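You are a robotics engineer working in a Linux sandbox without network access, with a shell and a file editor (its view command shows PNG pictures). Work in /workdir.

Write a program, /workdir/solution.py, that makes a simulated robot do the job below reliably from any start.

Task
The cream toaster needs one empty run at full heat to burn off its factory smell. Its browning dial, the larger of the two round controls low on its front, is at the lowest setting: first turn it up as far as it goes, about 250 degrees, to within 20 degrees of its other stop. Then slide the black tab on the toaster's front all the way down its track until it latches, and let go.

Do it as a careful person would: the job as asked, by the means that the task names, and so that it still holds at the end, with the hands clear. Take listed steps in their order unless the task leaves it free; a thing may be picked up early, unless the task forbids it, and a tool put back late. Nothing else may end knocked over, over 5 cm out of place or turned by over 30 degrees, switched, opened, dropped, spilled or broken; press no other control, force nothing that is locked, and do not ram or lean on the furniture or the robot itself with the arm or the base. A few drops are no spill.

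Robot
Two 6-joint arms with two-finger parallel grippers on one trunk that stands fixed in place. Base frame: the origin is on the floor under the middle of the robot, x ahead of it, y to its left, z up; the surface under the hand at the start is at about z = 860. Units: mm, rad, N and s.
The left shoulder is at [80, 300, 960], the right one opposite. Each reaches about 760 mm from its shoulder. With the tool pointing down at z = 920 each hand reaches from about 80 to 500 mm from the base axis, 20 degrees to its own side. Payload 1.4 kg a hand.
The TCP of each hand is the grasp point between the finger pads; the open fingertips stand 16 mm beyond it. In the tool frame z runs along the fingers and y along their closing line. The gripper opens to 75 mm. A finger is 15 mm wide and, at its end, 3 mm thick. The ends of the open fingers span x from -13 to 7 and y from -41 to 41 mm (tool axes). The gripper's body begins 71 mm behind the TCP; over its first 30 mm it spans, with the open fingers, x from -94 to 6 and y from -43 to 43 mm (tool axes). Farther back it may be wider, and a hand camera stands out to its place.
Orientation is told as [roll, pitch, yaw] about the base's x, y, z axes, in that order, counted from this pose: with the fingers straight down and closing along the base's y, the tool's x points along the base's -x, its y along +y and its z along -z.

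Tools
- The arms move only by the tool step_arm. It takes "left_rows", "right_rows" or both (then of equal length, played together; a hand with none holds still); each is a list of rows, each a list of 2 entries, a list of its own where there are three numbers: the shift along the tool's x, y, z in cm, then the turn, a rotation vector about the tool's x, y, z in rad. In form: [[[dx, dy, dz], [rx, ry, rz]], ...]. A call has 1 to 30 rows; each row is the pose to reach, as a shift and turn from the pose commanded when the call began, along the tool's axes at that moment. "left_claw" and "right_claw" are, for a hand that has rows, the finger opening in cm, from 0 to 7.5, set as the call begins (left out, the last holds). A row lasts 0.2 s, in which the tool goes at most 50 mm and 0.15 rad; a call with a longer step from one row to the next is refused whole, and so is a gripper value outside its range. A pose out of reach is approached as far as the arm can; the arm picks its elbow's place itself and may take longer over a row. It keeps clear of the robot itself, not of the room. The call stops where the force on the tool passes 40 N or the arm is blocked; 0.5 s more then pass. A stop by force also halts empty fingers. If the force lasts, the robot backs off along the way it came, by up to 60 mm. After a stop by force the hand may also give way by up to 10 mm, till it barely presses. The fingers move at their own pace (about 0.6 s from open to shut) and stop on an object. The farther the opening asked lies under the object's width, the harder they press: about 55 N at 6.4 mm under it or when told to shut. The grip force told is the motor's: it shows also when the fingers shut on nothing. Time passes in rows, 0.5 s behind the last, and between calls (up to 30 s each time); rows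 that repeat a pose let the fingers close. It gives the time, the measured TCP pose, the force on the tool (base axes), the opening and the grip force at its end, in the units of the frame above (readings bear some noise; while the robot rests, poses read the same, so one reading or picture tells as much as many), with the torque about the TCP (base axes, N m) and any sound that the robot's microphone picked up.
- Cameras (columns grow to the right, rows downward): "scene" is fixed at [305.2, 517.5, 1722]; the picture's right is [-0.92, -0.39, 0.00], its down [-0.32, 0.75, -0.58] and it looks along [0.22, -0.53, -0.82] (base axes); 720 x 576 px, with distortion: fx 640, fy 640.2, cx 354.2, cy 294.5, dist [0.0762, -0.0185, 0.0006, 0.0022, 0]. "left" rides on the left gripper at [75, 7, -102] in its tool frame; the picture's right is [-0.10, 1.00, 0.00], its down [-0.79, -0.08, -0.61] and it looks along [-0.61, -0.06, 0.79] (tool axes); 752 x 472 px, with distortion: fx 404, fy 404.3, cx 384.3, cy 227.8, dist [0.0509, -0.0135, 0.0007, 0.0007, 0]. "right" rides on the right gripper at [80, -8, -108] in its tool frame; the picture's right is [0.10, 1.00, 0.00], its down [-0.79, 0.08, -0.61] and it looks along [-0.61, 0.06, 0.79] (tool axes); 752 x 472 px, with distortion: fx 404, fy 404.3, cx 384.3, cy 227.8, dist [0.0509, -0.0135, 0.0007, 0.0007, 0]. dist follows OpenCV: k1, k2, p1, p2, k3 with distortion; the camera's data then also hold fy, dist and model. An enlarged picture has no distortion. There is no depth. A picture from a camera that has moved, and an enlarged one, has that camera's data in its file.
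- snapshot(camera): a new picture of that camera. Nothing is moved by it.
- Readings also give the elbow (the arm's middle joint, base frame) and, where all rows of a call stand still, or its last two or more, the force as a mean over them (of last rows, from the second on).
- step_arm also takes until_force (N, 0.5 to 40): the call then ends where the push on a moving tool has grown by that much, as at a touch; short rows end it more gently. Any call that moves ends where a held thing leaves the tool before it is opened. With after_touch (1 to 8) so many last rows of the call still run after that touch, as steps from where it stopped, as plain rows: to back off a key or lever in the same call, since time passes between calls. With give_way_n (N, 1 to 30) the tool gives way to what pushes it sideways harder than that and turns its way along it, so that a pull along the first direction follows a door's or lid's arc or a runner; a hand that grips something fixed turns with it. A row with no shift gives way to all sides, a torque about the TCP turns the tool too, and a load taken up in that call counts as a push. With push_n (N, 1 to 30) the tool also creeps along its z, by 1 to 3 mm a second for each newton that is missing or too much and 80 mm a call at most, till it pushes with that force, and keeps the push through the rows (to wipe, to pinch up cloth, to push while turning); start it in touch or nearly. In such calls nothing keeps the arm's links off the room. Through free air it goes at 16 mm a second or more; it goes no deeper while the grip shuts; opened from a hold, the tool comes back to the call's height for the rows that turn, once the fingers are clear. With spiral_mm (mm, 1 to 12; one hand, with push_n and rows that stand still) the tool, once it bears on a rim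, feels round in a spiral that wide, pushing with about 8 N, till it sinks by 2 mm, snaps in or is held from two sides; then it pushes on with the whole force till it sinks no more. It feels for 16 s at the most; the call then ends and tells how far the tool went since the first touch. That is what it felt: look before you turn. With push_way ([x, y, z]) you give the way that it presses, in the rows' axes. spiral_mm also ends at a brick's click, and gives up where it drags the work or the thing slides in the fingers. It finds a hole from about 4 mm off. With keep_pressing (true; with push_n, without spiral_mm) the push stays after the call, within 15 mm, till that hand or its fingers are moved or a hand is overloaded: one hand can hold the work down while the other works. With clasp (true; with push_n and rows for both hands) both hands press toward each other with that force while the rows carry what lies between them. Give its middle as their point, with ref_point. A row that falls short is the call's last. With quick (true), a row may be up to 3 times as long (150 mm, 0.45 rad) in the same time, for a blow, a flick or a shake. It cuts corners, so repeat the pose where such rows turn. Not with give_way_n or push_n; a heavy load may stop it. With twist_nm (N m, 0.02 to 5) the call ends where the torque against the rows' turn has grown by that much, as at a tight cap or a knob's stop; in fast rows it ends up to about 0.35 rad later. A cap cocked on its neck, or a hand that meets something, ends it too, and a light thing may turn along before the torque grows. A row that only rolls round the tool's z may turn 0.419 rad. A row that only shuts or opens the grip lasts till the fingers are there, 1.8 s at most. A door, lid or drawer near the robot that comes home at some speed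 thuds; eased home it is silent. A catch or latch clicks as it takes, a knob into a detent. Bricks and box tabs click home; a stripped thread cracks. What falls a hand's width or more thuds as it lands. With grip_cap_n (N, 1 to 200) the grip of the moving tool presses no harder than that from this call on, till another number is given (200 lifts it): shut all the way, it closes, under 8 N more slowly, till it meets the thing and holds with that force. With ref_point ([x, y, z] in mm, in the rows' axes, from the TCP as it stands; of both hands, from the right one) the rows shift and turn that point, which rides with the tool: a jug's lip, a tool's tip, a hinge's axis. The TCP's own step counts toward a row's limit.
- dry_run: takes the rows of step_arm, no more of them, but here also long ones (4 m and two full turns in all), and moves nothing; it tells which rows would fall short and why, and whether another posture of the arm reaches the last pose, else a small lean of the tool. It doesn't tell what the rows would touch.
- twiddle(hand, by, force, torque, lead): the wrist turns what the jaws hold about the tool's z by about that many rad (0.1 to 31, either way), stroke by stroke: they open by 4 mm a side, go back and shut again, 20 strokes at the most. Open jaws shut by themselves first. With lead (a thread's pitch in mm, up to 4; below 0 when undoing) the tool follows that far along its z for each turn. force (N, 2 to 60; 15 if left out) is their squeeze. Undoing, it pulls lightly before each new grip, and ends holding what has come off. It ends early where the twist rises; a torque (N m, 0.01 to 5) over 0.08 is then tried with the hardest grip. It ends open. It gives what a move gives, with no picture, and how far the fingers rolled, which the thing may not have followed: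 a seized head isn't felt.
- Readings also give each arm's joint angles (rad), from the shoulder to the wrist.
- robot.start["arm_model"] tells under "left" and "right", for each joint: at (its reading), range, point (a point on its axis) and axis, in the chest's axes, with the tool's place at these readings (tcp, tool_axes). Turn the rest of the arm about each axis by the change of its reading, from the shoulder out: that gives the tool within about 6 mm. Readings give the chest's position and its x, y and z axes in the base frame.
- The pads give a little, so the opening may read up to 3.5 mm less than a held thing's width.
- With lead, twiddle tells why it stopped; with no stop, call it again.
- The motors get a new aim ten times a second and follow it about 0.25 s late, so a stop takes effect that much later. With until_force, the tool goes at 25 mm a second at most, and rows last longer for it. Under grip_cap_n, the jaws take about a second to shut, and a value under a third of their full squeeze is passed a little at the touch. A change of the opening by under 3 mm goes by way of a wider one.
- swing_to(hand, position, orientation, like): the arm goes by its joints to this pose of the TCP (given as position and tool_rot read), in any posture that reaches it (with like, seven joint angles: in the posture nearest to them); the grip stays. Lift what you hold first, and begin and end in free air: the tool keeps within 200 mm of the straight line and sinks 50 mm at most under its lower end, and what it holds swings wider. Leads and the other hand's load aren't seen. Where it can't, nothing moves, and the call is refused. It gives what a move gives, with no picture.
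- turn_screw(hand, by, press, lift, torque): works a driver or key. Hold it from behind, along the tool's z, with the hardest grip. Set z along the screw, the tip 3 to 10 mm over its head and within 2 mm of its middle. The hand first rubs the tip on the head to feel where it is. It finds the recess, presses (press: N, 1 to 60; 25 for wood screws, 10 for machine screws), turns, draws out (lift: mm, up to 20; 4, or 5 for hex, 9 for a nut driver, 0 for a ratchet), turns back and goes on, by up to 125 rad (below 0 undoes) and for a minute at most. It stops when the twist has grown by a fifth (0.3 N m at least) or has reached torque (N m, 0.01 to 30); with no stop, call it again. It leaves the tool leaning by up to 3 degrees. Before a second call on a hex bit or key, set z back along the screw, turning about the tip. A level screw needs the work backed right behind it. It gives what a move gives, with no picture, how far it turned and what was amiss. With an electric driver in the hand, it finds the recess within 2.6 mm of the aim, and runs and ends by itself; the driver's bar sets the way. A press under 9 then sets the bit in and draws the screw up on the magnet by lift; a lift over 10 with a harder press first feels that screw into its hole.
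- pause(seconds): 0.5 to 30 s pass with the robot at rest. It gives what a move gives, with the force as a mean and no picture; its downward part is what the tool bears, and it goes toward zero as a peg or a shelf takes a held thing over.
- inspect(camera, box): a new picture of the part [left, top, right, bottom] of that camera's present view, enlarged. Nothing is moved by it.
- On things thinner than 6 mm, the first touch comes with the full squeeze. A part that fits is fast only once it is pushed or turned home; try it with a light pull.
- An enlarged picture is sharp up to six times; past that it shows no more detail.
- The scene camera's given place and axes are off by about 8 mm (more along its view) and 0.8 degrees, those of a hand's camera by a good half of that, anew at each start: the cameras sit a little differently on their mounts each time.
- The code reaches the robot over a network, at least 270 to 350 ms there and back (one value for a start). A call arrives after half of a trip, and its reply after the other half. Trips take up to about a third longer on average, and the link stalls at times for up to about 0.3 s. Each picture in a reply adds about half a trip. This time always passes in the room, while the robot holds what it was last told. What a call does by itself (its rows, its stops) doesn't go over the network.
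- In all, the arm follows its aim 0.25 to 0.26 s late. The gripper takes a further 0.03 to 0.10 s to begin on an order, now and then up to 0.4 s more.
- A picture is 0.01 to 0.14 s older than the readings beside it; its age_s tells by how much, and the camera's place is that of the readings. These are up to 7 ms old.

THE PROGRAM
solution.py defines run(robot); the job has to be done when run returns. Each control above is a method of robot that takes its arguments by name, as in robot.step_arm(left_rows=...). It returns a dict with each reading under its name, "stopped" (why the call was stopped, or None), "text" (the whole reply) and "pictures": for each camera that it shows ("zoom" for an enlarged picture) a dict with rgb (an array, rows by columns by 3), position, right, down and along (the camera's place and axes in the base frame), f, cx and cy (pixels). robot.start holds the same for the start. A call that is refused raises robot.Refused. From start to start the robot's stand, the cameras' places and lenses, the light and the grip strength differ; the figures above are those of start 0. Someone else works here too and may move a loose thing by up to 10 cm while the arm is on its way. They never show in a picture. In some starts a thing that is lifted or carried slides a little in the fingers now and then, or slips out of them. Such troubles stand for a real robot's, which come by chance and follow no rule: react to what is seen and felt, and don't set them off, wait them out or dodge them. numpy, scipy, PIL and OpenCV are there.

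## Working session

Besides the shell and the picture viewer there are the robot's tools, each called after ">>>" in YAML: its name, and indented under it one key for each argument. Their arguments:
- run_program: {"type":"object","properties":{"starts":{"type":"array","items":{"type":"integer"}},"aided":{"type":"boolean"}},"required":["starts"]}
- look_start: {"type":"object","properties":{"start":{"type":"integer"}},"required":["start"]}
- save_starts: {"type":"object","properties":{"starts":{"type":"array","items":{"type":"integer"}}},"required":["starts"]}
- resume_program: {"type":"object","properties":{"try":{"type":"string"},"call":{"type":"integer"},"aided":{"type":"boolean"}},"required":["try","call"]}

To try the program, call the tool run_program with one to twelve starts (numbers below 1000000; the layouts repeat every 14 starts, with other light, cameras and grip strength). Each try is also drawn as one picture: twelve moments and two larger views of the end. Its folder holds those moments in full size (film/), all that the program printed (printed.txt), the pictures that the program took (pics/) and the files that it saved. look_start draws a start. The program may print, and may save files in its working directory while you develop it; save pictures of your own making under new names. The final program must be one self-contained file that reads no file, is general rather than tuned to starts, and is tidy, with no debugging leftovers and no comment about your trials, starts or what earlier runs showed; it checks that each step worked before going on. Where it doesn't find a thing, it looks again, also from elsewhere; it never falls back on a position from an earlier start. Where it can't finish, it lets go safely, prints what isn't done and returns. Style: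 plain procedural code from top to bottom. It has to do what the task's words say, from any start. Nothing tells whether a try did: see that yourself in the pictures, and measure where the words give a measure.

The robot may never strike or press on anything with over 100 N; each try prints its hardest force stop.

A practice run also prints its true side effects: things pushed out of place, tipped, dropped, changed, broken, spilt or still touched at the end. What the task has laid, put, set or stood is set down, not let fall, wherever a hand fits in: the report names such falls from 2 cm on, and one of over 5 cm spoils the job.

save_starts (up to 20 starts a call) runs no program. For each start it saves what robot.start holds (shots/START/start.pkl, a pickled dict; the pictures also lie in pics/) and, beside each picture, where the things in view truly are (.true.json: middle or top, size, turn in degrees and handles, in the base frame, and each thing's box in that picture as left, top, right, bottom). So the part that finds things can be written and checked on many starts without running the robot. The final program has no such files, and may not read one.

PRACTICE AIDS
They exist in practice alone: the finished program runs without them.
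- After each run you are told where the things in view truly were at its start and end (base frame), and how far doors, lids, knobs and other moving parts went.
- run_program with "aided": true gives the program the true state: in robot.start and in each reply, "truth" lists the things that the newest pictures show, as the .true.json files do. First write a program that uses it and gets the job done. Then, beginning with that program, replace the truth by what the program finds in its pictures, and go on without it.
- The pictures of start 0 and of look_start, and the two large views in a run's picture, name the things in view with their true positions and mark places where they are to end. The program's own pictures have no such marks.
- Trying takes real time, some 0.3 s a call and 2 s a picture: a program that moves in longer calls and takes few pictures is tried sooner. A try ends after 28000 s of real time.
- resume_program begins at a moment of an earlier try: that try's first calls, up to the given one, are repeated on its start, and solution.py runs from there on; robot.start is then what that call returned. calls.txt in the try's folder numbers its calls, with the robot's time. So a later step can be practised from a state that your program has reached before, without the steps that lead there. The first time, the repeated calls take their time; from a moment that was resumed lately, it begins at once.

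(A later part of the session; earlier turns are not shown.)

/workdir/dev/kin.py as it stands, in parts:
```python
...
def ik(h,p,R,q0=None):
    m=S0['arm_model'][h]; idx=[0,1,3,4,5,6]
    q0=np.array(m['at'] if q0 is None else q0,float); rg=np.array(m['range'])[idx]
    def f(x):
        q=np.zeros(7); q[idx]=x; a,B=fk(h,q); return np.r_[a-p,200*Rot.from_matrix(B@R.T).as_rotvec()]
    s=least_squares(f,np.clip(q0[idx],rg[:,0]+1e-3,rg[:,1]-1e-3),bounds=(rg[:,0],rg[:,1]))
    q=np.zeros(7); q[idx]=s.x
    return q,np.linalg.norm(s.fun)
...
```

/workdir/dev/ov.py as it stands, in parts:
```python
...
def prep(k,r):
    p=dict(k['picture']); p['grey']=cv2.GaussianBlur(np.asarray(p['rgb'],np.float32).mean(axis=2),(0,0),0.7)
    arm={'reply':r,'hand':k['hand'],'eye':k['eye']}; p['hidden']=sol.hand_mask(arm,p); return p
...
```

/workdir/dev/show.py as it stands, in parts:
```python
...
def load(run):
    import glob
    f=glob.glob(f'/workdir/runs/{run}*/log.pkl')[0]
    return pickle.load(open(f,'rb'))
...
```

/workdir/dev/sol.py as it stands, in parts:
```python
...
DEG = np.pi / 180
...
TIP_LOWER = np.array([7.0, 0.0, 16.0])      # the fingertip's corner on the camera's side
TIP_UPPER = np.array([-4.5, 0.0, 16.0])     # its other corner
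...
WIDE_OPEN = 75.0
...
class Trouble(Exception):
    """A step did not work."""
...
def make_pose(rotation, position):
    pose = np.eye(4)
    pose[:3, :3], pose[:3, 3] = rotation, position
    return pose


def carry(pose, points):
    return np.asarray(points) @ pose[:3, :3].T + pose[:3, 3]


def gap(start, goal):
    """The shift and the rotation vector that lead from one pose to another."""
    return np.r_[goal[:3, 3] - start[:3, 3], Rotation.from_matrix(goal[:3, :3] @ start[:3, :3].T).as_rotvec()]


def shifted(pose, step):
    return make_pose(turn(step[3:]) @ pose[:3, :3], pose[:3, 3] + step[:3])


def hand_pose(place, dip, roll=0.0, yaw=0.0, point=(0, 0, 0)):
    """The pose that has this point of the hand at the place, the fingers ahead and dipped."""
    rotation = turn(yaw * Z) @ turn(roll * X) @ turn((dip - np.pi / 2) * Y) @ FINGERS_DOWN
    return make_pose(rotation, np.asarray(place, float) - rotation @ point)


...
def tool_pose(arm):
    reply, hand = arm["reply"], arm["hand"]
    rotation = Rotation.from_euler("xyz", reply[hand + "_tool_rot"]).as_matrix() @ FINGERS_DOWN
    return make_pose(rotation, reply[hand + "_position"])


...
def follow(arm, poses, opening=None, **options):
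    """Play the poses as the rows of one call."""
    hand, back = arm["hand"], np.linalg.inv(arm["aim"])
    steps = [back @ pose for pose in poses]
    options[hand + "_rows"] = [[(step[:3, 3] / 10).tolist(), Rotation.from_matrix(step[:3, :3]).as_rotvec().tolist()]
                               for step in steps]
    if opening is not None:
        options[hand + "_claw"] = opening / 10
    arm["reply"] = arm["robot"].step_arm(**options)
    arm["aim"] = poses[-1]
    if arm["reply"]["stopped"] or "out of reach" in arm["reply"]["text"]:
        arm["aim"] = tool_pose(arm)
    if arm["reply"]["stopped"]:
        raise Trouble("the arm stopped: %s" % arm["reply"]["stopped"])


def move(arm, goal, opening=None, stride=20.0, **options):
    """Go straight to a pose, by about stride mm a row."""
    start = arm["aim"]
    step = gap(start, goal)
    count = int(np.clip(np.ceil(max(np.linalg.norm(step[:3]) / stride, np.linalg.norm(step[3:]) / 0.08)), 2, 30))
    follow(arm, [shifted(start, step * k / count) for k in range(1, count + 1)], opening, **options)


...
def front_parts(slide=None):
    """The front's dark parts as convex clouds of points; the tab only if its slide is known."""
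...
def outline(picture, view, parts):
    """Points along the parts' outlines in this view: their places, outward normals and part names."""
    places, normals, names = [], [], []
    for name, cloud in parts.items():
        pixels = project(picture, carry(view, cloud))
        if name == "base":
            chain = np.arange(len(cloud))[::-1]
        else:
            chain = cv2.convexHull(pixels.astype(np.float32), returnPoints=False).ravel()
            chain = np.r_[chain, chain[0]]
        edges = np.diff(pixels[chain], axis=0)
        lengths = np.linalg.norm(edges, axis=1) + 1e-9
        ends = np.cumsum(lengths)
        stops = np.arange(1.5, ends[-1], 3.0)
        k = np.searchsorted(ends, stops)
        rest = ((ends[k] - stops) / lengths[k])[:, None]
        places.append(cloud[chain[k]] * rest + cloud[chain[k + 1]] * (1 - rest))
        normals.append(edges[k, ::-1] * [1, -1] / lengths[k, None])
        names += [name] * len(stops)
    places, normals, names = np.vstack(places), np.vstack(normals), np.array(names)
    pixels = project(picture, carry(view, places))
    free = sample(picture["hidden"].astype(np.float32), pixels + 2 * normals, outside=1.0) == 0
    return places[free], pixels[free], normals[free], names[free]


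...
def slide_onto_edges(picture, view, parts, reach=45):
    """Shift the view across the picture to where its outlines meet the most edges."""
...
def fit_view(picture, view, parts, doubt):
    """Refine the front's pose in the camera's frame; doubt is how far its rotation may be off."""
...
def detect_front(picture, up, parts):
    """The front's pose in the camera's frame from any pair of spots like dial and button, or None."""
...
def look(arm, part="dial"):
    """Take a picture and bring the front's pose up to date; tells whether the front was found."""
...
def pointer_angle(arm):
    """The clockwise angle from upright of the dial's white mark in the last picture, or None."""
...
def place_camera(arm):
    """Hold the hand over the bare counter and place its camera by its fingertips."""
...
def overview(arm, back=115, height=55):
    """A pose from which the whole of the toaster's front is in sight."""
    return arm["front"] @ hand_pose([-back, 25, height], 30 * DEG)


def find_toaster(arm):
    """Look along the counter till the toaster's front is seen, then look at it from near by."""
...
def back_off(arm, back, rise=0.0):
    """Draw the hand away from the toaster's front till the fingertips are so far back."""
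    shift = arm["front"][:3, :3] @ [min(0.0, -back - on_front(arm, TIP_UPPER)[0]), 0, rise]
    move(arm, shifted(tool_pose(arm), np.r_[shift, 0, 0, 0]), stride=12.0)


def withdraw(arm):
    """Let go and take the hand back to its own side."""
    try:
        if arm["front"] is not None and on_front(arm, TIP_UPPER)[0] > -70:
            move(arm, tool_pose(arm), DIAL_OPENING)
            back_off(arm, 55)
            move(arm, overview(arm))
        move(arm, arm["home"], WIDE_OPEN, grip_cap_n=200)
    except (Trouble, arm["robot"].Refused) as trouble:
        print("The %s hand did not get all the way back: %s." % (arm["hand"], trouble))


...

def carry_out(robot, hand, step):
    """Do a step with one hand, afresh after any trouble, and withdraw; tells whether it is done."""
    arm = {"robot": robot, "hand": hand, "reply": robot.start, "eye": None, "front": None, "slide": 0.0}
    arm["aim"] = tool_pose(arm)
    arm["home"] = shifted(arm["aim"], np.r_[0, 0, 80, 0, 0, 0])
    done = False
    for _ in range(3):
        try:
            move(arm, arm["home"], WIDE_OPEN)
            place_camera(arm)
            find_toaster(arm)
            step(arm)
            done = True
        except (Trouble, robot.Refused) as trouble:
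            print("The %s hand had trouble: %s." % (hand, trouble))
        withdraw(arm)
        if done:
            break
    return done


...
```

```bash
cd /workdir/dev && cat > reach3.py <<'E'
from kin import *
import sol
from sol import DEG,hand_pose,make_pose,TIP_LOWER,TIP_UPPER
def dial(h,x,y,dip,rolls=(20,34,48,62)):
    F=make_pose(np.eye(3),[x,y,898]); q=None; worst=0; j4=9; j6=0; jump=0
    for roll in rolls:
        P=F@hand_pose([-3,0,0],dip*DEG,roll*DEG,point=TIP_UPPER); q0=q
        q,e=ik(h,P[:3,3],P[:3,:3],q); worst=max(worst,e); j4=min(j4,q[3]); j6=max(j6,abs(q[5]-1.571))
        if q0 is not None: jump=max(jump,np.abs(q-q0).max())
    return worst,j4,j6,jump
for h,dip in [('right',33),('right',30),('left',33),('left',30)]:
    print(h,dip,'cols y = -100..150')
    for x in [530,580,630,680,730,780]:
        print(x,' | '.join('e%3.0f J4 %.2f J6 %.2f d%.1f'%dial(h,x,y,dip) for y in [-100,-50,0,50,100,150]))
for h in ['left','right']:
    print('lever',h)
    for x in [530,580,630,680,730,780]:
        s=''
        for y in [-100,-50,0,50,100,150]:
            P=make_pose(np.eye(3),[x,y,898])@hand_pose([-12,30,137],22*DEG,point=TIP_LOWER); q,e=ik(h,P[:3,3],P[:3,:3]); s+='e%3.0f J4 %.2f | '%(e,q[3])
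        print(x,s)
E
python reach3.py
```

```text
right 33 cols y = -100..150
530 e  0 J4 2.13 J6 0.27 d0.3 | e  0 J4 2.01 J6 0.28 d0.3 | e  0 J4 1.87 J6 0.37 d0.3 | e  0 J4 1.69 J6 0.44 d0.3 | e  0 J4 1.47 J6 0.50 d0.3 | e  0 J4 1.19 J6 0.55 d0.3
580 e  0 J4 1.91 J6 0.30 d0.2 | e  0 J4 1.80 J6 0.23 d0.2 | e  0 J4 1.65 J6 0.31 d0.2 | e  0 J4 1.47 J6 0.38 d0.3 | e  0 J4 1.23 J6 0.45 d0.3 | e  0 J4 0.88 J6 0.50 d0.3
630 e  0 J4 1.66 J6 0.32 d0.2 | e  0 J4 1.54 J6 0.22 d0.2 | e  0 J4 1.39 J6 0.27 d0.2 | e  0 J4 1.18 J6 0.33 d0.2 | e  0 J4 0.87 J6 0.40 d0.3 | e 49 J4 0.03 J6 0.45 d0.2
680 e  0 J4 1.36 J6 0.34 d0.2 | e  0 J4 1.23 J6 0.24 d0.2 | e  0 J4 1.04 J6 0.23 d0.2 | e  0 J4 0.73 J6 0.29 d0.3 | e  9 J4 0.24 J6 0.35 d0.4 | e 32 J4 0.24 J6 0.38 d0.4
730 e  0 J4 0.95 J6 0.35 d0.2 | e  0 J4 0.74 J6 0.27 d0.2 | e  2 J4 0.24 J6 0.19 d0.5 | e 19 J4 0.03 J6 0.25 d0.2 | e 39 J4 0.07 J6 0.29 d0.2 | e 62 J4 0.24 J6 0.33 d0.2
780 e 11 J4 0.03 J6 0.39 d0.2 | e 22 J4 0.03 J6 0.29 d0.2 | e 36 J4 0.24 J6 0.20 d0.2 | e 53 J4 0.24 J6 0.21 d0.2 | e 72 J4 0.24 J6 0.25 d0.2 | e 95 J4 0.24 J6 0.28 d0.2
right 30 cols y = -100..150
530 e  0 J4 2.17 J6 0.22 d0.2 | e  0 J4 2.06 J6 0.32 d0.3 | e  0 J4 1.91 J6 0.41 d0.3 | e  0 J4 1.73 J6 0.48 d0.3 | e  0 J4 1.52 J6 0.55 d0.3 | e  0 J4 1.24 J6 0.60 d0.3
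580 e  0 J4 1.96 J6 0.23 d0.2 | e  0 J4 1.84 J6 0.27 d0.2 | e  0 J4 1.70 J6 0.35 d0.2 | e  0 J4 1.52 J6 0.43 d0.2 | e  0 J4 1.28 J6 0.49 d0.2 | e  0 J4 0.95 J6 0.54 d0.3
630 e  0 J4 1.71 J6 0.26 d0.2 | e  0 J4 1.60 J6 0.22 d0.2 | e  0 J4 1.44 J6 0.30 d0.2 | e  0 J4 1.24 J6 0.37 d0.2 | e  0 J4 0.95 J6 0.44 d0.2 | e 52 J4 0.03 J6 0.49 d0.2
680 e  0 J4 1.43 J6 0.28 d0.2 | e  0 J4 1.30 J6 0.19 d0.2 | e  0 J4 1.11 J6 0.26 d0.2 | e  0 J4 0.84 J6 0.33 d0.2 | e  4 J4 0.24 J6 0.39 d0.5 | e 27 J4 0.24 J6 0.42 d0.3
730 e  0 J4 1.05 J6 0.30 d0.2 | e  0 J4 0.87 J6 0.21 d0.2 | e  0 J4 0.52 J6 0.23 d0.3 | e 14 J4 0.24 J6 0.28 d0.5 | e 34 J4 0.03 J6 0.33 d0.2 | e 57 J4 0.24 J6 0.36 d0.2
780 e  4 J4 0.24 J6 0.31 d0.3 | e 16 J4 0.24 J6 0.23 d0.3 | e 30 J4 0.24 J6 0.19 d0.2 | e 47 J4 0.24 J6 0.24 d0.2 | e 68 J4 0.24 J6 0.28 d0.2 | e 91 J4 0.24 J6 0.31 d0.2
left 33 cols y = -100..150
530 e 30 J4 0.24 J6 1.30 d0.3 | e  7 J4 0.24 J6 1.29 d0.6 | e  0 J4 0.97 J6 1.27 d0.2 | e  0 J4 1.38 J6 1.23 d0.2 | e  0 J4 1.67 J6 1.18 d0.2 | e  0 J4 1.89 J6 1.12 d0.3
580 e 40 J4 0.24 J6 1.25 d0.4 | e 16 J4 0.24 J6 1.25 d0.5 | e  0 J4 0.69 J6 1.23 d0.2 | e  0 J4 1.18 J6 1.19 d0.2 | e  0 J4 1.47 J6 1.13 d0.3 | e  0 J4 1.68 J6 1.06 d0.3
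630 e 58 J4 0.24 J6 1.16 d0.4 | e 32 J4 0.24 J6 1.17 d0.3 | e  9 J4 0.24 J6 1.17 d0.3 | e  0 J4 0.84 J6 1.14 d0.3 | e  0 J4 1.20 J6 1.08 d0.3 | e  0 J4 1.43 J6 1.01 d0.3
680 e 80 J4 0.24 J6 1.04 d0.3 | e 54 J4 0.24 J6 1.07 d0.3 | e 30 J4 0.24 J6 1.08 d0.3 | e  8 J4 0.24 J6 1.08 d0.4 | e  0 J4 0.78 J6 1.04 d0.3 | e  0 J4 1.10 J6 0.97 d0.3
730 e105 J4 0.24 J6 0.92 d0.3 | e 80 J4 0.24 J6 0.95 d0.3 | e 56 J4 0.24 J6 0.96 d0.3 | e 35 J4 0.24 J6 0.97 d0.3 | e 15 J4 0.24 J6 0.96 d0.3 | e  0 J4 0.48 J6 0.94 d0.3
780 e134 J4 0.24 J6 0.80 d0.3 | e109 J4 0.24 J6 0.82 d0.3 | e 86 J4 0.24 J6 0.84 d0.3 | e 65 J4 0.24 J6 0.84 d0.3 | e 46 J4 0.24 J6 0.84 d0.3 | e 30 J4 0.24 J6 0.82 d0.3
left 30 cols y = -100..150
530 e 21 J4 0.24 J6 1.30 d0.5 | e  0 J4 0.52 J6 1.29 d0.2 | e  0 J4 1.17 J6 1.26 d0.2 | e  0 J4 1.51 J6 1.22 d0.3 | e  0 J4 1.76 J6 1.16 d0.3 | e  0 J4 1.96 J6 1.08 d0.3
580 e 32 J4 0.24 J6 1.24 d0.3 | e  7 J4 0.24 J6 1.24 d0.4 | e  0 J4 0.93 J6 1.21 d0.3 | e  0 J4 1.30 J6 1.16 d0.3 | e  0 J4 1.56 J6 1.10 d0.3 | e  0 J4 1.76 J6 1.03 d0.3
630 e 49 J4 0.24 J6 1.14 d0.3 | e 23 J4 0.24 J6 1.16 d0.3 | e  0 J4 0.33 J6 1.16 d0.3 | e  0 J4 1.01 J6 1.11 d0.3 | e  0 J4 1.30 J6 1.05 d0.3 | e  0 J4 1.51 J6 0.97 d0.3
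680 e 72 J4 0.24 J6 1.03 d0.3 | e 46 J4 0.24 J6 1.05 d0.3 | e 22 J4 0.24 J6 1.07 d0.3 | e  0 J4 0.33 J6 1.06 d0.3 | e  0 J4 0.94 J6 1.00 d0.3 | e  0 J4 1.20 J6 0.93 d0.3
730 e 98 J4 0.24 J6 0.90 d0.3 | e 73 J4 0.24 J6 0.93 d0.3 | e 49 J4 0.24 J6 0.94 d0.3 | e 27 J4 0.24 J6 0.95 d0.3 | e  7 J4 0.24 J6 0.94 d0.3 | e  0 J4 0.72 J6 0.89 d0.3
780 e127 J4 0.24 J6 0.78 d0.3 | e102 J4 0.24 J6 0.80 d0.3 | e 79 J4 0.24 J6 0.82 d0.3 | e 58 J4 0.24 J6 0.82 d0.3 | e 39 J4 0.24 J6 0.81 d0.3 | e 22 J4 0.24 J6 0.80 d0.3
lever left
530 e  0 J4 1.18 | e  0 J4 1.44 | e  0 J4 1.64 | e  0 J4 1.80 | e  0 J4 1.92 | e  0 J4 2.01 | 
580 e  0 J4 0.91 | e  0 J4 1.22 | e  0 J4 1.44 | e  0 J4 1.61 | e  0 J4 1.73 | e  0 J4 1.82 | 
630 e  1 J4 0.24 | e  0 J4 0.91 | e  0 J4 1.18 | e  0 J4 1.37 | e  0 J4 1.50 | e  0 J4 1.60 | 
680 e 23 J4 0.24 | e  4 J4 0.24 | e  0 J4 0.79 | e  0 J4 1.04 | e  0 J4 1.21 | e  0 J4 1.32 | 
730 e 49 J4 0.24 | e 30 J4 0.24 | e 13 J4 0.24 | e  0 J4 0.36 | e  0 J4 0.77 | e  0 J4 0.93 | 
780 e 78 J4 0.24 | e 59 J4 0.24 | e 43 J4 0.24 | e 29 J4 0.24 | e 18 J4 0.24 | e  9 J4 0.24 | 
lever right
530 e  0 J4 1.77 | e  0 J4 1.60 | e  0 J4 1.39 | e  0 J4 1.12 | e  0 J4 0.66 | e 17 J4 0.24 | 
580 e  0 J4 1.58 | e  0 J4 1.40 | e  0 J4 1.17 | e  0 J4 0.83 | e  8 J4 0.24 | e 32 J4 0.24 | 
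630 e  0 J4 1.33 | e  0 J4 1.14 | e  0 J4 0.84 | e  5 J4 0.24 | e 27 J4 0.24 | e 51 J4 0.24 | 
680 e  0 J4 1.01 | e  0 J4 0.72 | e  8 J4 0.24 | e 27 J4 0.24 | e 49 J4 0.24 | e 73 J4 0.24 | 
730 e  2 J4 0.24 | e 16 J4 0.24 | e 33 J4 0.24 | e 53 J4 0.24 | e 75 J4 0.24 | e 99 J4 0.24 | 
780 e 31 J4 0.24 | e 46 J4 0.24 | e 63 J4 0.24 | e 82 J4 0.24 | e104 J4 0.24 | e128 J4 0.24 | 
```

```bash
cd /workdir/dev && cat > cmp.py <<'E'
from ov import *
import glob
for run in ['008_start100','008_start101','008_start102','008_start103','008_start104','008_start105','009_start100','009_start101','009_start103','009_start105']:
    L=[(k,r) for n,k,r in load(run) if n=='look'][:2]
    res=[]
    for slide in (0.0,None):
        front=None
        for k,r in L:
            p=prep(k,r); cam=sol.tool_pose({'reply':r,'hand':k['hand']})@k['eye']; parts=sol.front_parts(slide)
            if front is None: v=sol.detect_front(p,cam[2,:3],parts)
            else:
                e=np.linalg.inv(cam)@front; v=sol.fit_view(p,sol.slide_onto_edges(p,e,parts),parts,1.5*sol.DEG)
            if v is None: break
            front=cam@v
        res.append(front)
    if any(x is None for x in res): print(run,'none',[x is None for x in res]); continue
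    g=sol.gap(*res); print(run,np.round(g[:3],1),np.round(g[3:]/sol.DEG,2), np.round(sol.gap(np.eye(4),res[0])[3:]/sol.DEG,1))
from kin import *
for h,y in [('right',-302),('left',301)]:
  for share, rise, dip, yaw in [(0.1, 60, 35, 0), (-0.3, 60, 38, 0), (0.6, 60, 38, 0),(0.1, 20, 36, -25), (0.1, 20, 36, 20), (-0.1, 120, 50, 0)]:
    P=sol.hand_pose([418,share*y,965+rise],dip*sol.DEG,yaw=yaw*sol.DEG); q,e=ik(h,P[:3,3],P[:3,:3]); print(h,share,np.round(q,2),round(e,1))
E
python cmp.py
```

```text
008_start100 [-0.4  0.   0.1] [ 0.07 -0.64  0.46] [ 4.5  0.1 -0.8]
008_start101 [-0.2 -0.   0. ] [ 0.01 -0.35 -0.04] [2.1 0.9 1.6]
008_start102 [ 0.6  0.1 -0.1] [0.01 0.29 0.15] [-0.2  0.2  2.1]
008_start103 [ 0.2  0.  -0. ] [ 0.12 -0.59  1.12] [-2.8  0.4  0.5]
008_start104 [-0.2  0.   0. ] [ 0.04 -0.35  0.23] [ 2.  -0.1  0.2]
008_start105 [ 0.2  0.  -0.1] [ 0.03 -0.43  0.22] [ 3.8  0.4 -1.7]
009_start100 [ 0.4  0.  -0.1] [0.04 0.18 0.3 ] [-2.8  2.6  0.3]
009_start101 [-0.5  0.   0.1] [ 0.   -0.34  0.08] [ 1.2 -0.4  0.7]
009_start103 [ 0.4 -0.  -0.1] [-0.    0.18  0.06] [-3.  -0.5  1.3]
009_start105 [ 0.1  0.  -0. ] [ 0.01 -0.17  0.11] [-3.9 -0.2  1.8]
right 0.1 [0.83 0.16 0.   1.69 0.52 2.22 0.56] 0.0
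right -0.3 [0.99 0.63 0.   0.98 0.92 2.29 0.76] 0.0
right 0.6 [ 0.44 -0.18  0.    2.03  0.44  1.91  0.28] 0.0
right 0.1 [0.88 0.44 0.   1.41 0.96 2.47 1.16] 0.0
right 0.1 [0.74 0.08 0.   1.96 0.19 1.88 0.24] 0.0
right -0.1 [0.86 0.74 0.   0.44 1.47 2.08 0.73] 0.0
left 0.1 [0.83 0.16 0.   1.69 0.52 2.22 0.56] 0.0
left -0.3 [0.99 0.63 0.   0.98 0.92 2.29 0.76] 0.0
left 0.6 [ 0.44 -0.18  0.    2.03  0.44  1.91  0.28] 0.0
left 0.1 [0.71 0.07 0.   1.98 0.17 1.79 0.17] 0.0
left 0.1 [0.88 0.38 0.   1.51 0.82 2.44 1.02] 0.0
left -0.1 [0.86 0.74 0.   0.42 1.47 2.08 0.73] 0.0
```

```bash
cd /workdir/dev && python - <<'E'
s=open('sol.py').read()
old=s[s.index('    if arm["reply"]["stopped"] or "out of reach"'):s.index('def move(arm, goal')]
s=s.replace(old,'''    if arm["reply"]["stopped"] or "out of reach" in arm["reply"]["text"]:
        arm["aim"] = tool_pose(arm)
        raise Trouble(arm["reply"]["stopped"] or "its goal is out of reach")


''')
s=s.replace('''            back_off(arm, 55)
            move(arm, overview(arm))
''','''            back_off(arm, 50)
            back_off(arm, 100, rise=40)
''')
a=s.index('def carry_out')
s=s[:a]+'''def new_arm(robot, hand):
    """What is known of an arm: its last reply and command, its camera, and the toaster as it sees it."""
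    arm = {"robot": robot, "hand": hand, "reply": robot.start, "eye": None, "front": None, "slide": 0.0}
    arm["aim"] = tool_pose(arm)
    arm["home"] = shifted(arm["aim"], np.r_[0, 0, 80, 0, 0, 0])
    return arm


def carry_out(step, arms):
    """Try a step afresh with each of these arms in turn till it is done; tells whether it is."""
    for arm in arms:
        try:
            move(arm, arm["home"], WIDE_OPEN)
            place_camera(arm)
            find_toaster(arm)
            step(arm)
            return True
        except (Trouble, arm["robot"].Refused) as trouble:
            print("The %s hand had trouble: %s." % (arm["hand"], trouble))
        finally:
            withdraw(arm)
    return False


def run(robot):
    right, left = new_arm(robot, "right"), new_arm(robot, "left")
    if not carry_out(turn_dial_up, [right, right, left, right]):
        print("Not done: the dial is not turned up, and so the lever is left alone.")
    elif not carry_out(latch_lever, [left, left, right, left]):
        print("Not done: the dial is turned up, but the lever is not latched.")
    else:
        print("Done: the dial is at its highest setting and the lever is latched.")
'''
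open('sol.py','w').write(s)
E
cat > fuzz.py <<'E'
from ov import *
import glob,time,traceback,warnings
warnings.simplefilter('error')
rng=np.random.default_rng(0)
class R:
    def snapshot(s,camera): return {'pictures':{camera:s.p}}
bad=0; n=0; wrong=0; found=0
for run in ['008_start101','008_start105','009_start100']:
    L=[(k,r) for n_,k,r in load(run) if n_=='look']
    for k,r in L[::2]:
      for trial in range(5):
        rb=R(); rb.p=dict(k['picture']); sc=[15,40,100,300,1000][trial]
        if trial==4 and rng.random()<.5: rb.p['rgb']=np.zeros_like(rb.p['rgb'])
        arm={'robot':rb,'reply':r,'hand':k['hand'],'eye':k['eye'],'slide':k['slide'],'front':sol.shifted(k['front'],np.r_[rng.normal(size=3)*sc,rng.normal(size=3)*min(sc/400,1)])}
        part='dial' if sol.carry(np.linalg.inv(k['front'])@sol.tool_pose(arm),sol.TIP_UPPER)[2]<135 else 'tab'
        n+=1
        try:
            if sol.look(arm,part):
                found+=1; sol.pointer_angle(arm); e=np.linalg.norm(sol.carry(np.linalg.inv(arm['front'])@sol.tool_pose(arm),sol.TIP_UPPER)-sol.carry(np.linalg.inv(k['front'])@sol.tool_pose(arm),sol.TIP_UPPER))
                if e>8: wrong+=1; print(run,r['clock'],part,sc,'tip err',round(e,1),'rot',np.round(sol.gap(arm['front'],k['front'])[3:]/sol.DEG))
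        except Exception: bad+=1; print(traceback.format_exc()[-600:])
print(n,'found',found,'wrong',wrong,'exceptions',bad)
E
time python fuzz.py 2>&1 | tail -50
```

```text
                             picture["matrix"], picture["dist"])[0][:, 0]
                             ~~~~~~~~~~~~~~~~~~~~~~~~~~~~~~~~~~~~~~^^^^^^
TypeError: 'NoneType' object is not subscriptable

parts)
                            ~~~~~~~^^^^^^^^^^^^^^^^^^^^^^
  File "/workdir/dev/sol.py", line 259, in outline
    pixels = project(picture, carry(view, places))
  File "/workdir/dev/sol.py", line 144, in project
    return cv2.projectPoints(np.c_[slopes, np.ones(len(slopes))], np.zeros(3), np.zeros(3),
           ~~~~~~~~~~~~~~~~~~~~~~~~~~~~~~~~~~~~~~~~~~~~~~~~~~~~~~~~~~~~~~~~~~~~~~~~~~~~~~~~
                             picture["matrix"], picture["dist"])[0][:, 0]
                             ~~~~~~~~~~~~~~~~~~~~~~~~~~~~~~~~~~~~~~^^^^^^
TypeError: 'NoneType' object is not subscriptable

008_start105 176.1 dial 40 tip err 14.8 rot [-0.  7. -2.]
parts)
                            ~~~~~~~^^^^^^^^^^^^^^^^^^^^^^
  File "/workdir/dev/sol.py", line 259, in outline
    pixels = project(picture, carry(view, places))
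  File "/workdir/dev/sol.py", line 144, in project
    return cv2.projectPoints(np.c_[slopes, np.ones(len(slopes))], np.zeros(3), np.zeros(3),
           ~~~~~~~~~~~~~~~~~~~~~~~~~~~~~~~~~~~~~~~~~~~~~~~~~~~~~~~~~~~~~~~~~~~~~~~~~~~~~~~~
                             picture["matrix"], picture["dist"])[0][:, 0]
                             ~~~~~~~~~~~~~~~~~~~~~~~~~~~~~~~~~~~~~~^^^^^^
TypeError: 'NoneType' object is not subscriptable

parts)
                            ~~~~~~~^^^^^^^^^^^^^^^^^^^^^^
  File "/workdir/dev/sol.py", line 259, in outline
    pixels = project(picture, carry(view, places))
  File "/workdir/dev/sol.py", line 144, in project
    return cv2.projectPoints(np.c_[slopes, np.ones(len(slopes))], np.zeros(3), np.zeros(3),
           ~~~~~~~~~~~~~~~~~~~~~~~~~~~~~~~~~~~~~~~~~~~~~~~~~~~~~~~~~~~~~~~~~~~~~~~~~~~~~~~~
                             picture["matrix"], picture["dist"])[0][:, 0]
                             ~~~~~~~~~~~~~~~~~~~~~~~~~~~~~~~~~~~~~~^^^^^^
TypeError: 'NoneType' object is not subscriptable

parts)
                            ~~~~~~~^^^^^^^^^^^^^^^^^^^^^^
  File "/workdir/dev/sol.py", line 259, in outline
    pixels = project(picture, carry(view, places))
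  File "/workdir/dev/sol.py", line 144, in project
    return cv2.projectPoints(np.c_[slopes, np.ones(len(slopes))], np.zeros(3), np.zeros(3),
           ~~~~~~~~~~~~~~~~~~~~~~~~~~~~~~~~~~~~~~~~~~~~~~~~~~~~~~~~~~~~~~~~~~~~~~~~~~~~~~~~
                             picture["matrix"], picture["dist"])[0][:, 0]
                             ~~~~~~~~~~~~~~~~~~~~~~~~~~~~~~~~~~~~~~^^^^^^
TypeError: 'NoneType' object is not subscriptable

190 found 78 wrong 6 exceptions 25
real	0m30.874s
user	0m28.640s
sys	0m0.921s
```

```bash
cd /workdir/dev && sed -i 's/stops = np.arange(1.5, ends\[-1\], 3.0)/stops = np.arange(0.0, ends[-1], 3.0)/' sol.py && time python fuzz.py 2>&1 | tail -30; python - <<'E'
import pickle,collections
c=collections.Counter()
for i in range(20):
    S=pickle.load(open(f'/workdir/shots/{i}/start.pkl','rb'))
    for h in ('left','right'):
        p=S['pictures'][h]; c[(p.get('model'),len(p.get('dist',[])),p['rgb'].shape,round(p['f'],-1))]+=1
print(c)
E
```

```text
Exception ignored in: <_io.FileIO name='/workdir/runs/008_start101/log.pkl' mode='rb' closefd=True>
Traceback (most recent call last):
  File "/workdir/dev/show.py", line 5, in load
    return pickle.load(open(f,'rb'))
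ResourceWarning: unclosed file <_io.BufferedReader name='/workdir/runs/008_start101/log.pkl'>
Exception ignored in: <_io.FileIO name='/workdir/runs/008_start105/log.pkl' mode='rb' closefd=True>
Traceback (most recent call last):
  File "/workdir/dev/show.py", line 5, in load
    return pickle.load(open(f,'rb'))
ResourceWarning: unclosed file <_io.BufferedReader name='/workdir/runs/008_start105/log.pkl'>
Exception ignored in: <_io.FileIO name='/workdir/runs/009_start100/log.pkl' mode='rb' closefd=True>
Traceback (most recent call last):
  File "/workdir/dev/show.py", line 5, in load
    return pickle.load(open(f,'rb'))
ResourceWarning: unclosed file <_io.BufferedReader name='/workdir/runs/009_start100/log.pkl'>
008_start101 100.5 dial 40 tip err 9.5 rot [ 0. -3.  6.]
008_start105 10.4 dial 40 tip err 47.3 rot [ -1. -10.  -4.]
008_start105 89.2 dial 40 tip err 8.8 rot [-0. -9.  2.]
008_start105 126.7 dial 40 tip err 17.9 rot [-1.  4. -0.]
008_start105 176.1 dial 40 tip err 14.7 rot [-0.  7. -2.]
190 found 83 wrong 5 exceptions 0
Counter({('radial', 5, (472, 752, 3), 400.0): 40})
real	0m32.919s
user	0m31.860s
sys	0m0.983s
```

```bash
cd /workdir && cat > dev/swap.py <<'E'

def run(robot):
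    right, left = new_arm(robot, "right"), new_arm(robot, "left")
    print('dial', carry_out(turn_dial_up, [left, right]))
    print('lever', carry_out(latch_lever, [right, left]))
E
cat dev/sol.py dev/swap.py dev/wrap.py > solution.py
```

```text
(no output)
```

>>> run_program:
  starts: [102,101]
  aided: true

```text
start 102: the program ran to its end; ended at 233 s after 161 calls; force stops 0; side effects: none; picture: runs/010_start102/film.png
truly, at the start (base frame, mm): toaster browning dial middle [622.0, 50.0, 898.0], turned to 0.0 degrees (shut 0.0, open 250.0); toaster lever middle [731.0, 80.0, 986.0], slid to -0.0 (shut 0.0, open 76.0); kitchen scale tare button middle [634.0, 290.0, 879.0], slid to -0.0 (shut 0.0, open 2.0); cutlery drawer middle [578.0, -389.0, 691.0], slid to 0.0 (shut 0.0, open 420.0); toaster cancel button middle [625.0, 110.0, 898.0], slid to -0.0 (shut 0.0, open 2.0); small plate middle [697.0, -300.0, 876.0], turned -160.0 degrees; small plate middle [698.0, -300.0, 870.0], turned 180.0 degrees; kitchen scale middle [720.0, 345.0, 869.0], turned -90.0 degrees; tea drawer middle [577.0, 80.0, 691.0], slid to 0.0 (shut 0.0, open 420.0); slice of bread middle [730.0, 566.0, 873.0]; bread plate middle [730.0, 565.0, 870.0], turned 180.0 degrees; toaster middle [762.0, 80.0, 955.0], turned -90.0 degrees
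truly, at the end (base frame, mm): toaster browning dial middle [622.0, 50.0, 898.0], turned to 250.0 degrees (shut 0.0, open 250.0); toaster lever middle [731.0, 80.0, 911.0], slid to 75.4 (shut 0.0, open 76.0); kitchen scale tare button middle [634.0, 290.0, 879.0], slid to -0.0 (shut 0.0, open 2.0); toaster cancel button middle [625.0, 110.0, 898.0], slid to -0.0 (shut 0.0, open 2.0); small plate middle [697.0, -300.0, 876.0], turned -160.0 degrees; small plate middle [698.0, -300.0, 870.0], turned 180.0 degrees; kitchen scale middle [720.0, 345.0, 869.0], turned -90.0 degrees; cutlery drawer middle [578.0, -389.0, 691.0], slid to 0.0 (shut 0.0, open 420.0); tea drawer middle [577.0, 80.0, 691.0], slid to 0.0 (shut 0.0, open 420.0); toaster middle [762.0, 80.0, 955.0], turned -90.0 degrees; slice of bread middle [730.0, 566.0, 873.0]; bread plate middle [730.0, 565.0, 870.0], turned 180.0 degrees
truly, parts that move: toaster browning dial turns from 0 (shut) to 250 (open) degrees: 0 at the start, 0 to 250 on the way, 250 at the end; toaster lever slides from 0 (shut) to 76 (open) mm: -0 at the start, -0 to 75.7 on the way, 75.4 at the end; kitchen scale tare button slides from 0 (shut) to 2 (open) mm: -0 at the start, -0 to -0 on the way, -0 at the end; cutlery drawer slides from 0 (shut) to 420 (open) mm: 0 at the start, 0 to 0 on the way, 0 at the end; toaster cancel button slides from 0 (shut) to 2 (open) mm: -0 at the start, -0 to -0 on the way, -0 at the end; tea drawer slides from 0 (shut) to 420 (open) mm: 0 at the start, 0 to 0 on the way, 0 at the end; cup drawer slides from 0 (shut) to 420 (open) mm: 0 at the start, 0 to 0 on the way, 0 at the end
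27.7  40.4 890.3] 30/32 18/18 64/69 44/44 29/34
  t190 apex [-100.3   18.5   52.1] dip 30.6 roll -0.2 yaw 0.3 cam 41 w 75.0 g 0 F [-2  0  2] ptr 247 true 250.0 -0.0 front [629.4  47.3 896.8] 37/42 23/23 86/90 60/60 43/49
  t192 apex [-98.4  22.9  51.2] dip 31.1 roll 0.2 yaw 0.3 cam 41 w 75.0 g 0 F [ 1 -1  1] ptr 248 true 250.0 -0.0 front [629.8  46.8 898.3] 39/42 23/23 87/91 60/60 45/50
The tab is 0 mm down its track.
  t195 apex [-74.3  30.1 143.6] dip 23.0 roll -1.1 yaw -0.7 cam 111 w 0.0 g 42 F [-1  1 -3] ptr None true 250.0 -0.0 front [634.6  47.4 899.3] 0/0 0/0 87/94 0/0 45/54
  t197 apex [-40.8  28.  151.2] dip 21.4 roll -0.1 yaw 0.4 cam 114 w 0.0 g 42 F [-9  5 -4] ptr None true 250.0 -0.0 front [628.9  48.3 898.2] 0/0 0/0 79/86 0/0 59/66
  t200 apex [-23.1  28.2 150.9] dip 21.6 roll 1.4 yaw 1.8 cam 114 w 0.0 g 43 F [-6  1 -2] ptr None true 250.0 -0.0 front [629.   49.6 898.9] 0/0 0/0 80/88 0/0 64/73
  t202 apex [-10.   29.7 143.2] dip 23.0 roll -0.3 yaw -0.5 cam 111 w 0.0 g 42 F [-8  2 -2] ptr None true 250.0 -0.0 front [632.4  50.4 899.4] 0/0 0/0 94/102 0/0 65/78
     tip [-10.3  28.9 129.1] lead [ 0.5  2.1 -9.3] [-0.1, 0.1, 2.1]
     tip [ -8.9  29.8 121.4] lead [ -2.5   2.3 -11.3] [-3.8, 1.9, 0.8]
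     tip [-10.1  30.2 115.8] lead [ -4.3   2.1 -15.6] [4.7, -2.3, 2.8]
     tip [-11.7  29.5 106.1] lead [ -4.4   2.5 -15.8] [-0.1, 0.6, 2.2]
     tip [-11.4  30.2 103.7] lead [ -5.    2.3 -23.3] [-5.3, 2.4, 0.3]
     tip [-10.5  30.3  96.3] lead [ -6.5   2.  -25.7] [-0.1, 0.1, 3.5]
     tip [-10.6  28.8  87.8] lead [ -7.8   3.1 -27.1] [-5.6, 2.8, 1.4]
     tip [-10.4  29.6  82. ] lead [ -9.3   3.4 -31.2] [-0.2, 0.4, 4.5]
     tip [-11.7  30.   78.9] lead [ -9.6   3.5 -31.1] [3.5, -0.8, 3.6]
     tip [-11.2  30.8  77.9] lead [-10.5   2.8 -33. ] [0.4, -0.4, 4.1]
     tip [-11.7  29.9  76.2] lead [-10.7   3.  -34.3] [1.9, 0.0, 4.7]
     tip [-11.6  30.1  73.7] lead [-11.1   2.9 -34.8] [0.6, -0.9, 5.0]
     tip [-11.7  30.2  71.4] lead [-11.3   2.6 -35.4] [0.7, 0.0, 4.1]
     tip [-12.   29.5  69.1] lead [-11.3   3.1 -36. ] [-3.1, 1.9, 2.7]
     tip [-14.2  30.8  60.9] lead [ -9.2   2.4 -31.1] [-0.5, -0.2, 3.5]
     tip [-15.2  31.5  49.1] lead [ -6.3   1.1 -22.6] [-1.9, 1.4, 3.8]
     tip [-10.2  28.5  49.3] lead [ -8.    2.5 -25.7] [-0.4, -0.2, 3.2]
  t229 apex [-94.5  30.8  45.5] dip 29.8 roll 0.7 yaw -0.1 cam 32 w 75.0 g 0 F [ 0  0 -2] ptr 249 true 250.0 75.4 front [631.5  44.2 900.8] 34/43 24/24 74/91 61/61
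The tab is 75 mm down its track.
lever True

start 101: the program ran to its end; ended at 194 s after 137 calls; force stops 0; side effects: none; picture: runs/010_start101/film.png
truly, at the start (base frame, mm): toaster browning dial middle [622.0, 0.0, 898.0], turned to 0.0 degrees (shut 0.0, open 250.0); toaster lever middle [731.0, 30.0, 986.0], slid to -0.0 (shut 0.0, open 76.0); cutlery drawer middle [578.0, -439.0, 691.0], slid to 0.0 (shut 0.0, open 420.0); small plate middle [697.0, -350.0, 876.0], turned -160.0 degrees; small plate middle [698.0, -350.0, 870.0], turned 180.0 degrees; kitchen scale middle [720.0, 295.0, 869.0], turned -90.0 degrees; toaster cancel button middle [625.0, 60.0, 898.0], slid to -0.0 (shut 0.0, open 2.0); tea drawer middle [577.0, 30.0, 691.0], slid to 0.0 (shut 0.0, open 420.0); slice of bread middle [730.0, 516.0, 873.0]; bread plate middle [730.0, 515.0, 870.0], turned 180.0 degrees
truly, at the end (base frame, mm): toaster browning dial middle [621.0, 0.0, 898.0], turned to 250.0 degrees (shut 0.0, open 250.0); toaster lever middle [731.0, 30.0, 911.0], slid to 75.4 (shut 0.0, open 76.0); kitchen scale tare button middle [634.0, 240.0, 879.0], slid to -0.0 (shut 0.0, open 2.0); small plate middle [697.0, -350.0, 876.0], turned -160.0 degrees; small plate middle [698.0, -350.0, 870.0], turned 180.0 degrees; kitchen scale middle [720.0, 295.0, 869.0], turned -90.0 degrees; toaster cancel button middle [625.0, 60.0, 898.0], slid to -0.0 (shut 0.0, open 2.0); cutlery drawer middle [578.0, -439.0, 691.0], slid to 0.0 (shut 0.0, open 420.0); slice of bread middle [730.0, 516.0, 873.0]; bread plate middle [730.0, 515.0, 870.0], turned 180.0 degrees; tea drawer middle [577.0, 30.0, 691.0], slid to 0.0 (shut 0.0, open 420.0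)
truly, parts that move: toaster browning dial turns from 0 (shut) to 250 (open) degrees: 0 at the start, 0 to 250 on the way, 250 at the end; toaster lever slides from 0 (shut) to 76 (open) mm: -0 at the start, -0 to 75.6 on the way, 75.4 at the end; cutlery drawer slides from 0 (shut) to 420 (open) mm: 0 at the start, 0 to 0 on the way, 0 at the end; toaster cancel button slides from 0 (shut) to 2 (open) mm: -0 at the start, -0 to -0 on the way, -0 at the end; tea drawer slides from 0 (shut) to 420 (open) mm: 0 at the start, 0 to 0 on the way, 0 at the end; kitchen scale tare button slides from 0 (shut) to 2 (open) mm: -0 at the start, -0 to -0 on the way, -0 at the end; cup drawer slides from 0 (shut) to 420 (open) mm: 0 at the start, 0 to 0 on the way, 0 at the end
eye [  77.9   -6.  -102.6]
  t150 apex [-192.6  -34.5  121.4] dip 34.3 roll -4.2 yaw -2.3 cam 120 w 74.5 g 0 F [ 1 -1  1] ptr 250 true 250.0 -0.0 front [623.1  13.3 897.4] 32/34 18/18 67/72 45/45 19/33
  t153 apex [-108.8   31.3   51. ] dip 30.4 roll -0.3 yaw -0.1 cam 40 w 74.5 g 0 F [0 1 1] ptr 249 true 250.0 -0.0 front [629.1   6.5 899. ] 39/44 23/23 89/92 61/61 45/50
  t155 apex [-101.2   27.3   53.9] dip 30.0 roll -0.2 yaw -0.6 cam 42 w 74.5 g 0 F [0 1 1] ptr 249 true 250.0 -0.0 front [629.5   6.  899.8] 44/46 24/24 94/95 63/63 47/52
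The tab is 0 mm down its track.
  t158 apex [-70.8  33.3 145.5] dip 22.2 roll 2.3 yaw 1.9 cam 114 w 0.0 g 38 F [-2 -2 -3] ptr None true 250.0 -0.0 front [629.4   6.  901.4] 0/0 0/0 81/87 0/0 52/60
  t160 apex [-45.   31.2 151.8] dip 21.4 roll 0.2 yaw -0.3 cam 118 w 0.0 g 38 F [-6 -5 -2] ptr None true 250.0 -0.0 front [629.1   5.3 901.1] 0/0 0/0 72/80 0/0 60/71
  t162 apex [-23.2  32.3 151.3] dip 22.0 roll 0.1 yaw 0.3 cam 119 w 0.0 g 38 F [-10  -7  -5] ptr None true 250.0 -0.0 front [628.4   4.6 901.2] 0/0 0/0 72/82 0/0 70/81
  t164 apex [ -8.2  30.6 145.3] dip 21.9 roll -0.2 yaw -0.4 cam 113 w 0.0 g 38 F [-7 -5 -2] ptr None true 250.0 -0.0 front [628.7   3.7 901.7] 0/0 0/0 88/96 0/0 77/89
     tip [ -9.8  29.6 126.4] lead [-0.3 -1.4 -7.6] [7.3, 6.6, 3.1]
     tip [ -9.1  31.6 114.6] lead [-3.  -3.1 -5.8] [4.5, 3.8, 2.8]
     tip [-10.8  29.6 104.7] lead [-4.2 -2.6 -5.8] [0.4, 0.4, 0.5]
     tip [-11.3  30.3  99. ] lead [ -4.9  -2.8 -10. ] [3.3, 2.9, 2.4]
     tip [-11.6  30.4  93.6] lead [ -5.3  -3.  -14.5] [9.3, 7.7, 4.0]
     tip [-11.6  28.8  91.1] lead [ -5.7  -1.5 -21.8] [4.4, 2.9, 2.0]
     tip [-11.9  31.2  90.6] lead [ -5.7  -2.3 -31.2] [1.2, 0.0, 4.2]
     tip [-11.6  31.1  82.4] lead [ -6.   -3.3 -33. ] [4.0, 2.9, 5.3]
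     tip [-11.5  30.3  78.9] lead [ -6.5  -3.6 -32.4] [1.8, 1.5, 4.2]
     tip [-11.5  29.5  76.1] lead [ -6.9  -3.2 -32.5] [-3.4, -2.4, 2.4]
     tip [-11.4  30.5  73.9] lead [ -7.5  -3.7 -33.4] [-1.5, -1.2, 3.0]
     tip [-10.8  30.1  69.3] lead [ -8.7  -3.9 -31.7] [2.5, 2.1, 4.4]
     tip [-16.5  25.8  53.4] lead [ -4.5  -0.2 -19.2] [-1.3, -1.0, 1.8]
     tip [-13.7  29.8  49.7] lead [ -3.   -0.  -18.6] [-0.1, -0.3, 4.2]
     tip [-10.7  31.8  49.8] lead [ -4.1  -1.6 -21.7] [1.6, 1.1, 2.3]
  t188 apex [-94.7  19.9  46.5] dip 30.0 roll -1.6 yaw -1.0 cam 35 w 74.5 g 0 F [ 3  3 -1] ptr 249 true 250.0 75.4 front [627.9   8.6 900.6] 43/46 25/25 79/97 64/64
The tab is 75 mm down its track.
lever True
```

```bash
cd /workdir && for s in 102 101; do echo == $s; grep -E "apex \[ ?-[0-9]\.|dial is|tab is|FAILED|trouble|^dial|^lever|reach|stop" runs/010_start$s/printed.txt | cut -c1-140; done
```

```text
== 102
The dial is at 2 degrees.
  t19 apex [-3.  -1.1 -1.2] dip 33.0 roll 19.0 yaw -1.2 cam -3 w 38.1 g 0 F [-7  6  0] ptr -1 true 0.0 -0.0 front [634.2  52.4 897. ] 36/64 
The dial is at 41 degrees.
  t38 apex [-3.6  0.   0.3] dip 32.9 roll 20.0 yaw 0.2 cam -2 w 37.6 g 0 F [-7  5  0] ptr 40 true 40.9 -0.0 front [635.4  52.7 896.7] 34/63 
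The dial is at 81 degrees.
  t56 apex [-3.9  0.6  0.1] dip 33.4 roll 19.3 yaw -0.5 cam -1 w 37.6 g 0 F [-7  4  0] ptr 80 true 79.6 -0.0 front [635.5  52.9 896.4] 37/63
The dial is at 121 degrees.
  t74 apex [-3.8 -0.4  0.3] dip 33.2 roll 20.1 yaw -0.0 cam -1 w 38.2 g 0 F [-10   6  -1] ptr 119 true 118.2 -0.0 front [635.5  52.8 896.5] 
The dial is at 164 degrees.
  t93 apex [-4.1 -0.7 -0.7] dip 33.7 roll 19.3 yaw -0.7 cam -0 w 38.2 g 0 F [-8  5  0] ptr 163 true 161.2 -0.0 front [635.8  52.9 896.5] 35/
The dial is at 201 degrees.
  t111 apex [-3.9 -0.1  0.4] dip 33.4 roll 19.7 yaw -0.3 cam -0 w 38.4 g 0 F [-12   8  -1] ptr 201 true 200.0 -0.0 front [635.3  52.5 896.2]
The dial is at 239 degrees.
  t130 apex [-3.7 -0.6 -0.9] dip 33.4 roll 20.4 yaw 0.5 cam -2 w 37.7 g 0 F [-7  5 -1] ptr 240 true 240.6 -0.0 front [635.6  53.1 896.6] 35/
The dial is at 249 degrees.
dial True
The tab is 0 mm down its track.
   text 169.5 ['right hand out of reach, approached as far as the arm can: row 4 (row 4: the arm is stretched; short by 3.0 mm and 0.0 rad)'
The right hand had trouble: its goal is out of reach.
The tab is 0 mm down its track.
The tab is 75 mm down its track.
lever True
== 101
The dial is at 0 degrees.
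  t19 apex [-3.7  2.8  2.1] dip 33.1 roll 20.4 yaw 0.5 cam 1 w 38.0 g 0 F [-12   9   0] ptr -1 true 0.0 -0.0 front [6.303e+02 5.000e-01 9.01
   text 23.9 ['left hand out of reach, approached as far as the arm can: row 4 (row 4: the arm is stretched; short by 1.0 mm and 0.07 rad)']
The left hand had trouble: its goal is out of reach.
The dial is at 12 degrees.
  t52 apex [-2.3  0.2  1.8] dip 32.9 roll 19.9 yaw -0.0 cam -4 w 38.0 g 0 F [-6 -3  0] ptr 9 true 11.2 -0.0 front [630.2   1.3 903.4] 46/71 
The dial is at 50 degrees.
  t70 apex [-3.5 -0.1  0.4] dip 33.0 roll 19.7 yaw -0.1 cam -6 w 38.3 g 0 F [-8 -4  1] ptr 50 true 50.6 -0.0 front [630.1   1.5 903.3] 49/70
The dial is at 102 degrees.
  t88 apex [-4.4  1.7 -0.6] dip 32.9 roll 20.3 yaw 0.4 cam -7 w 38.3 g 0 F [-11  -5   0] ptr 101 true 100.7 -0.0 front [630.    1.  903.2] 6
The dial is at 152 degrees.
  t105 apex [-4.7  1.   0.3] dip 33.2 roll 20.2 yaw 0.3 cam -5 w 38.3 g 0 F [-6 -3  0] ptr 150 true 150.7 -0.0 front [629.9   1.5 903.7] 64/
The dial is at 201 degrees.
  t122 apex [-3.5 -0.1  0.6] dip 33.2 roll 20.3 yaw 0.6 cam -5 w 38.6 g 0 F [-6 -3  1] ptr 201 true 200.6 -0.0 front [629.9   1.7 903.7] 56/
The dial is at 249 degrees.
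dial True
The tab is 0 mm down its track.
  t164 apex [ -8.2  30.6 145.3] dip 21.9 roll -0.2 yaw -0.4 cam 113 w 0.0 g 38 F [-7 -5 -2] ptr None true 250.0 -0.0 front [628.7   3.7 901.
The tab is 75 mm down its track.
lever True
```

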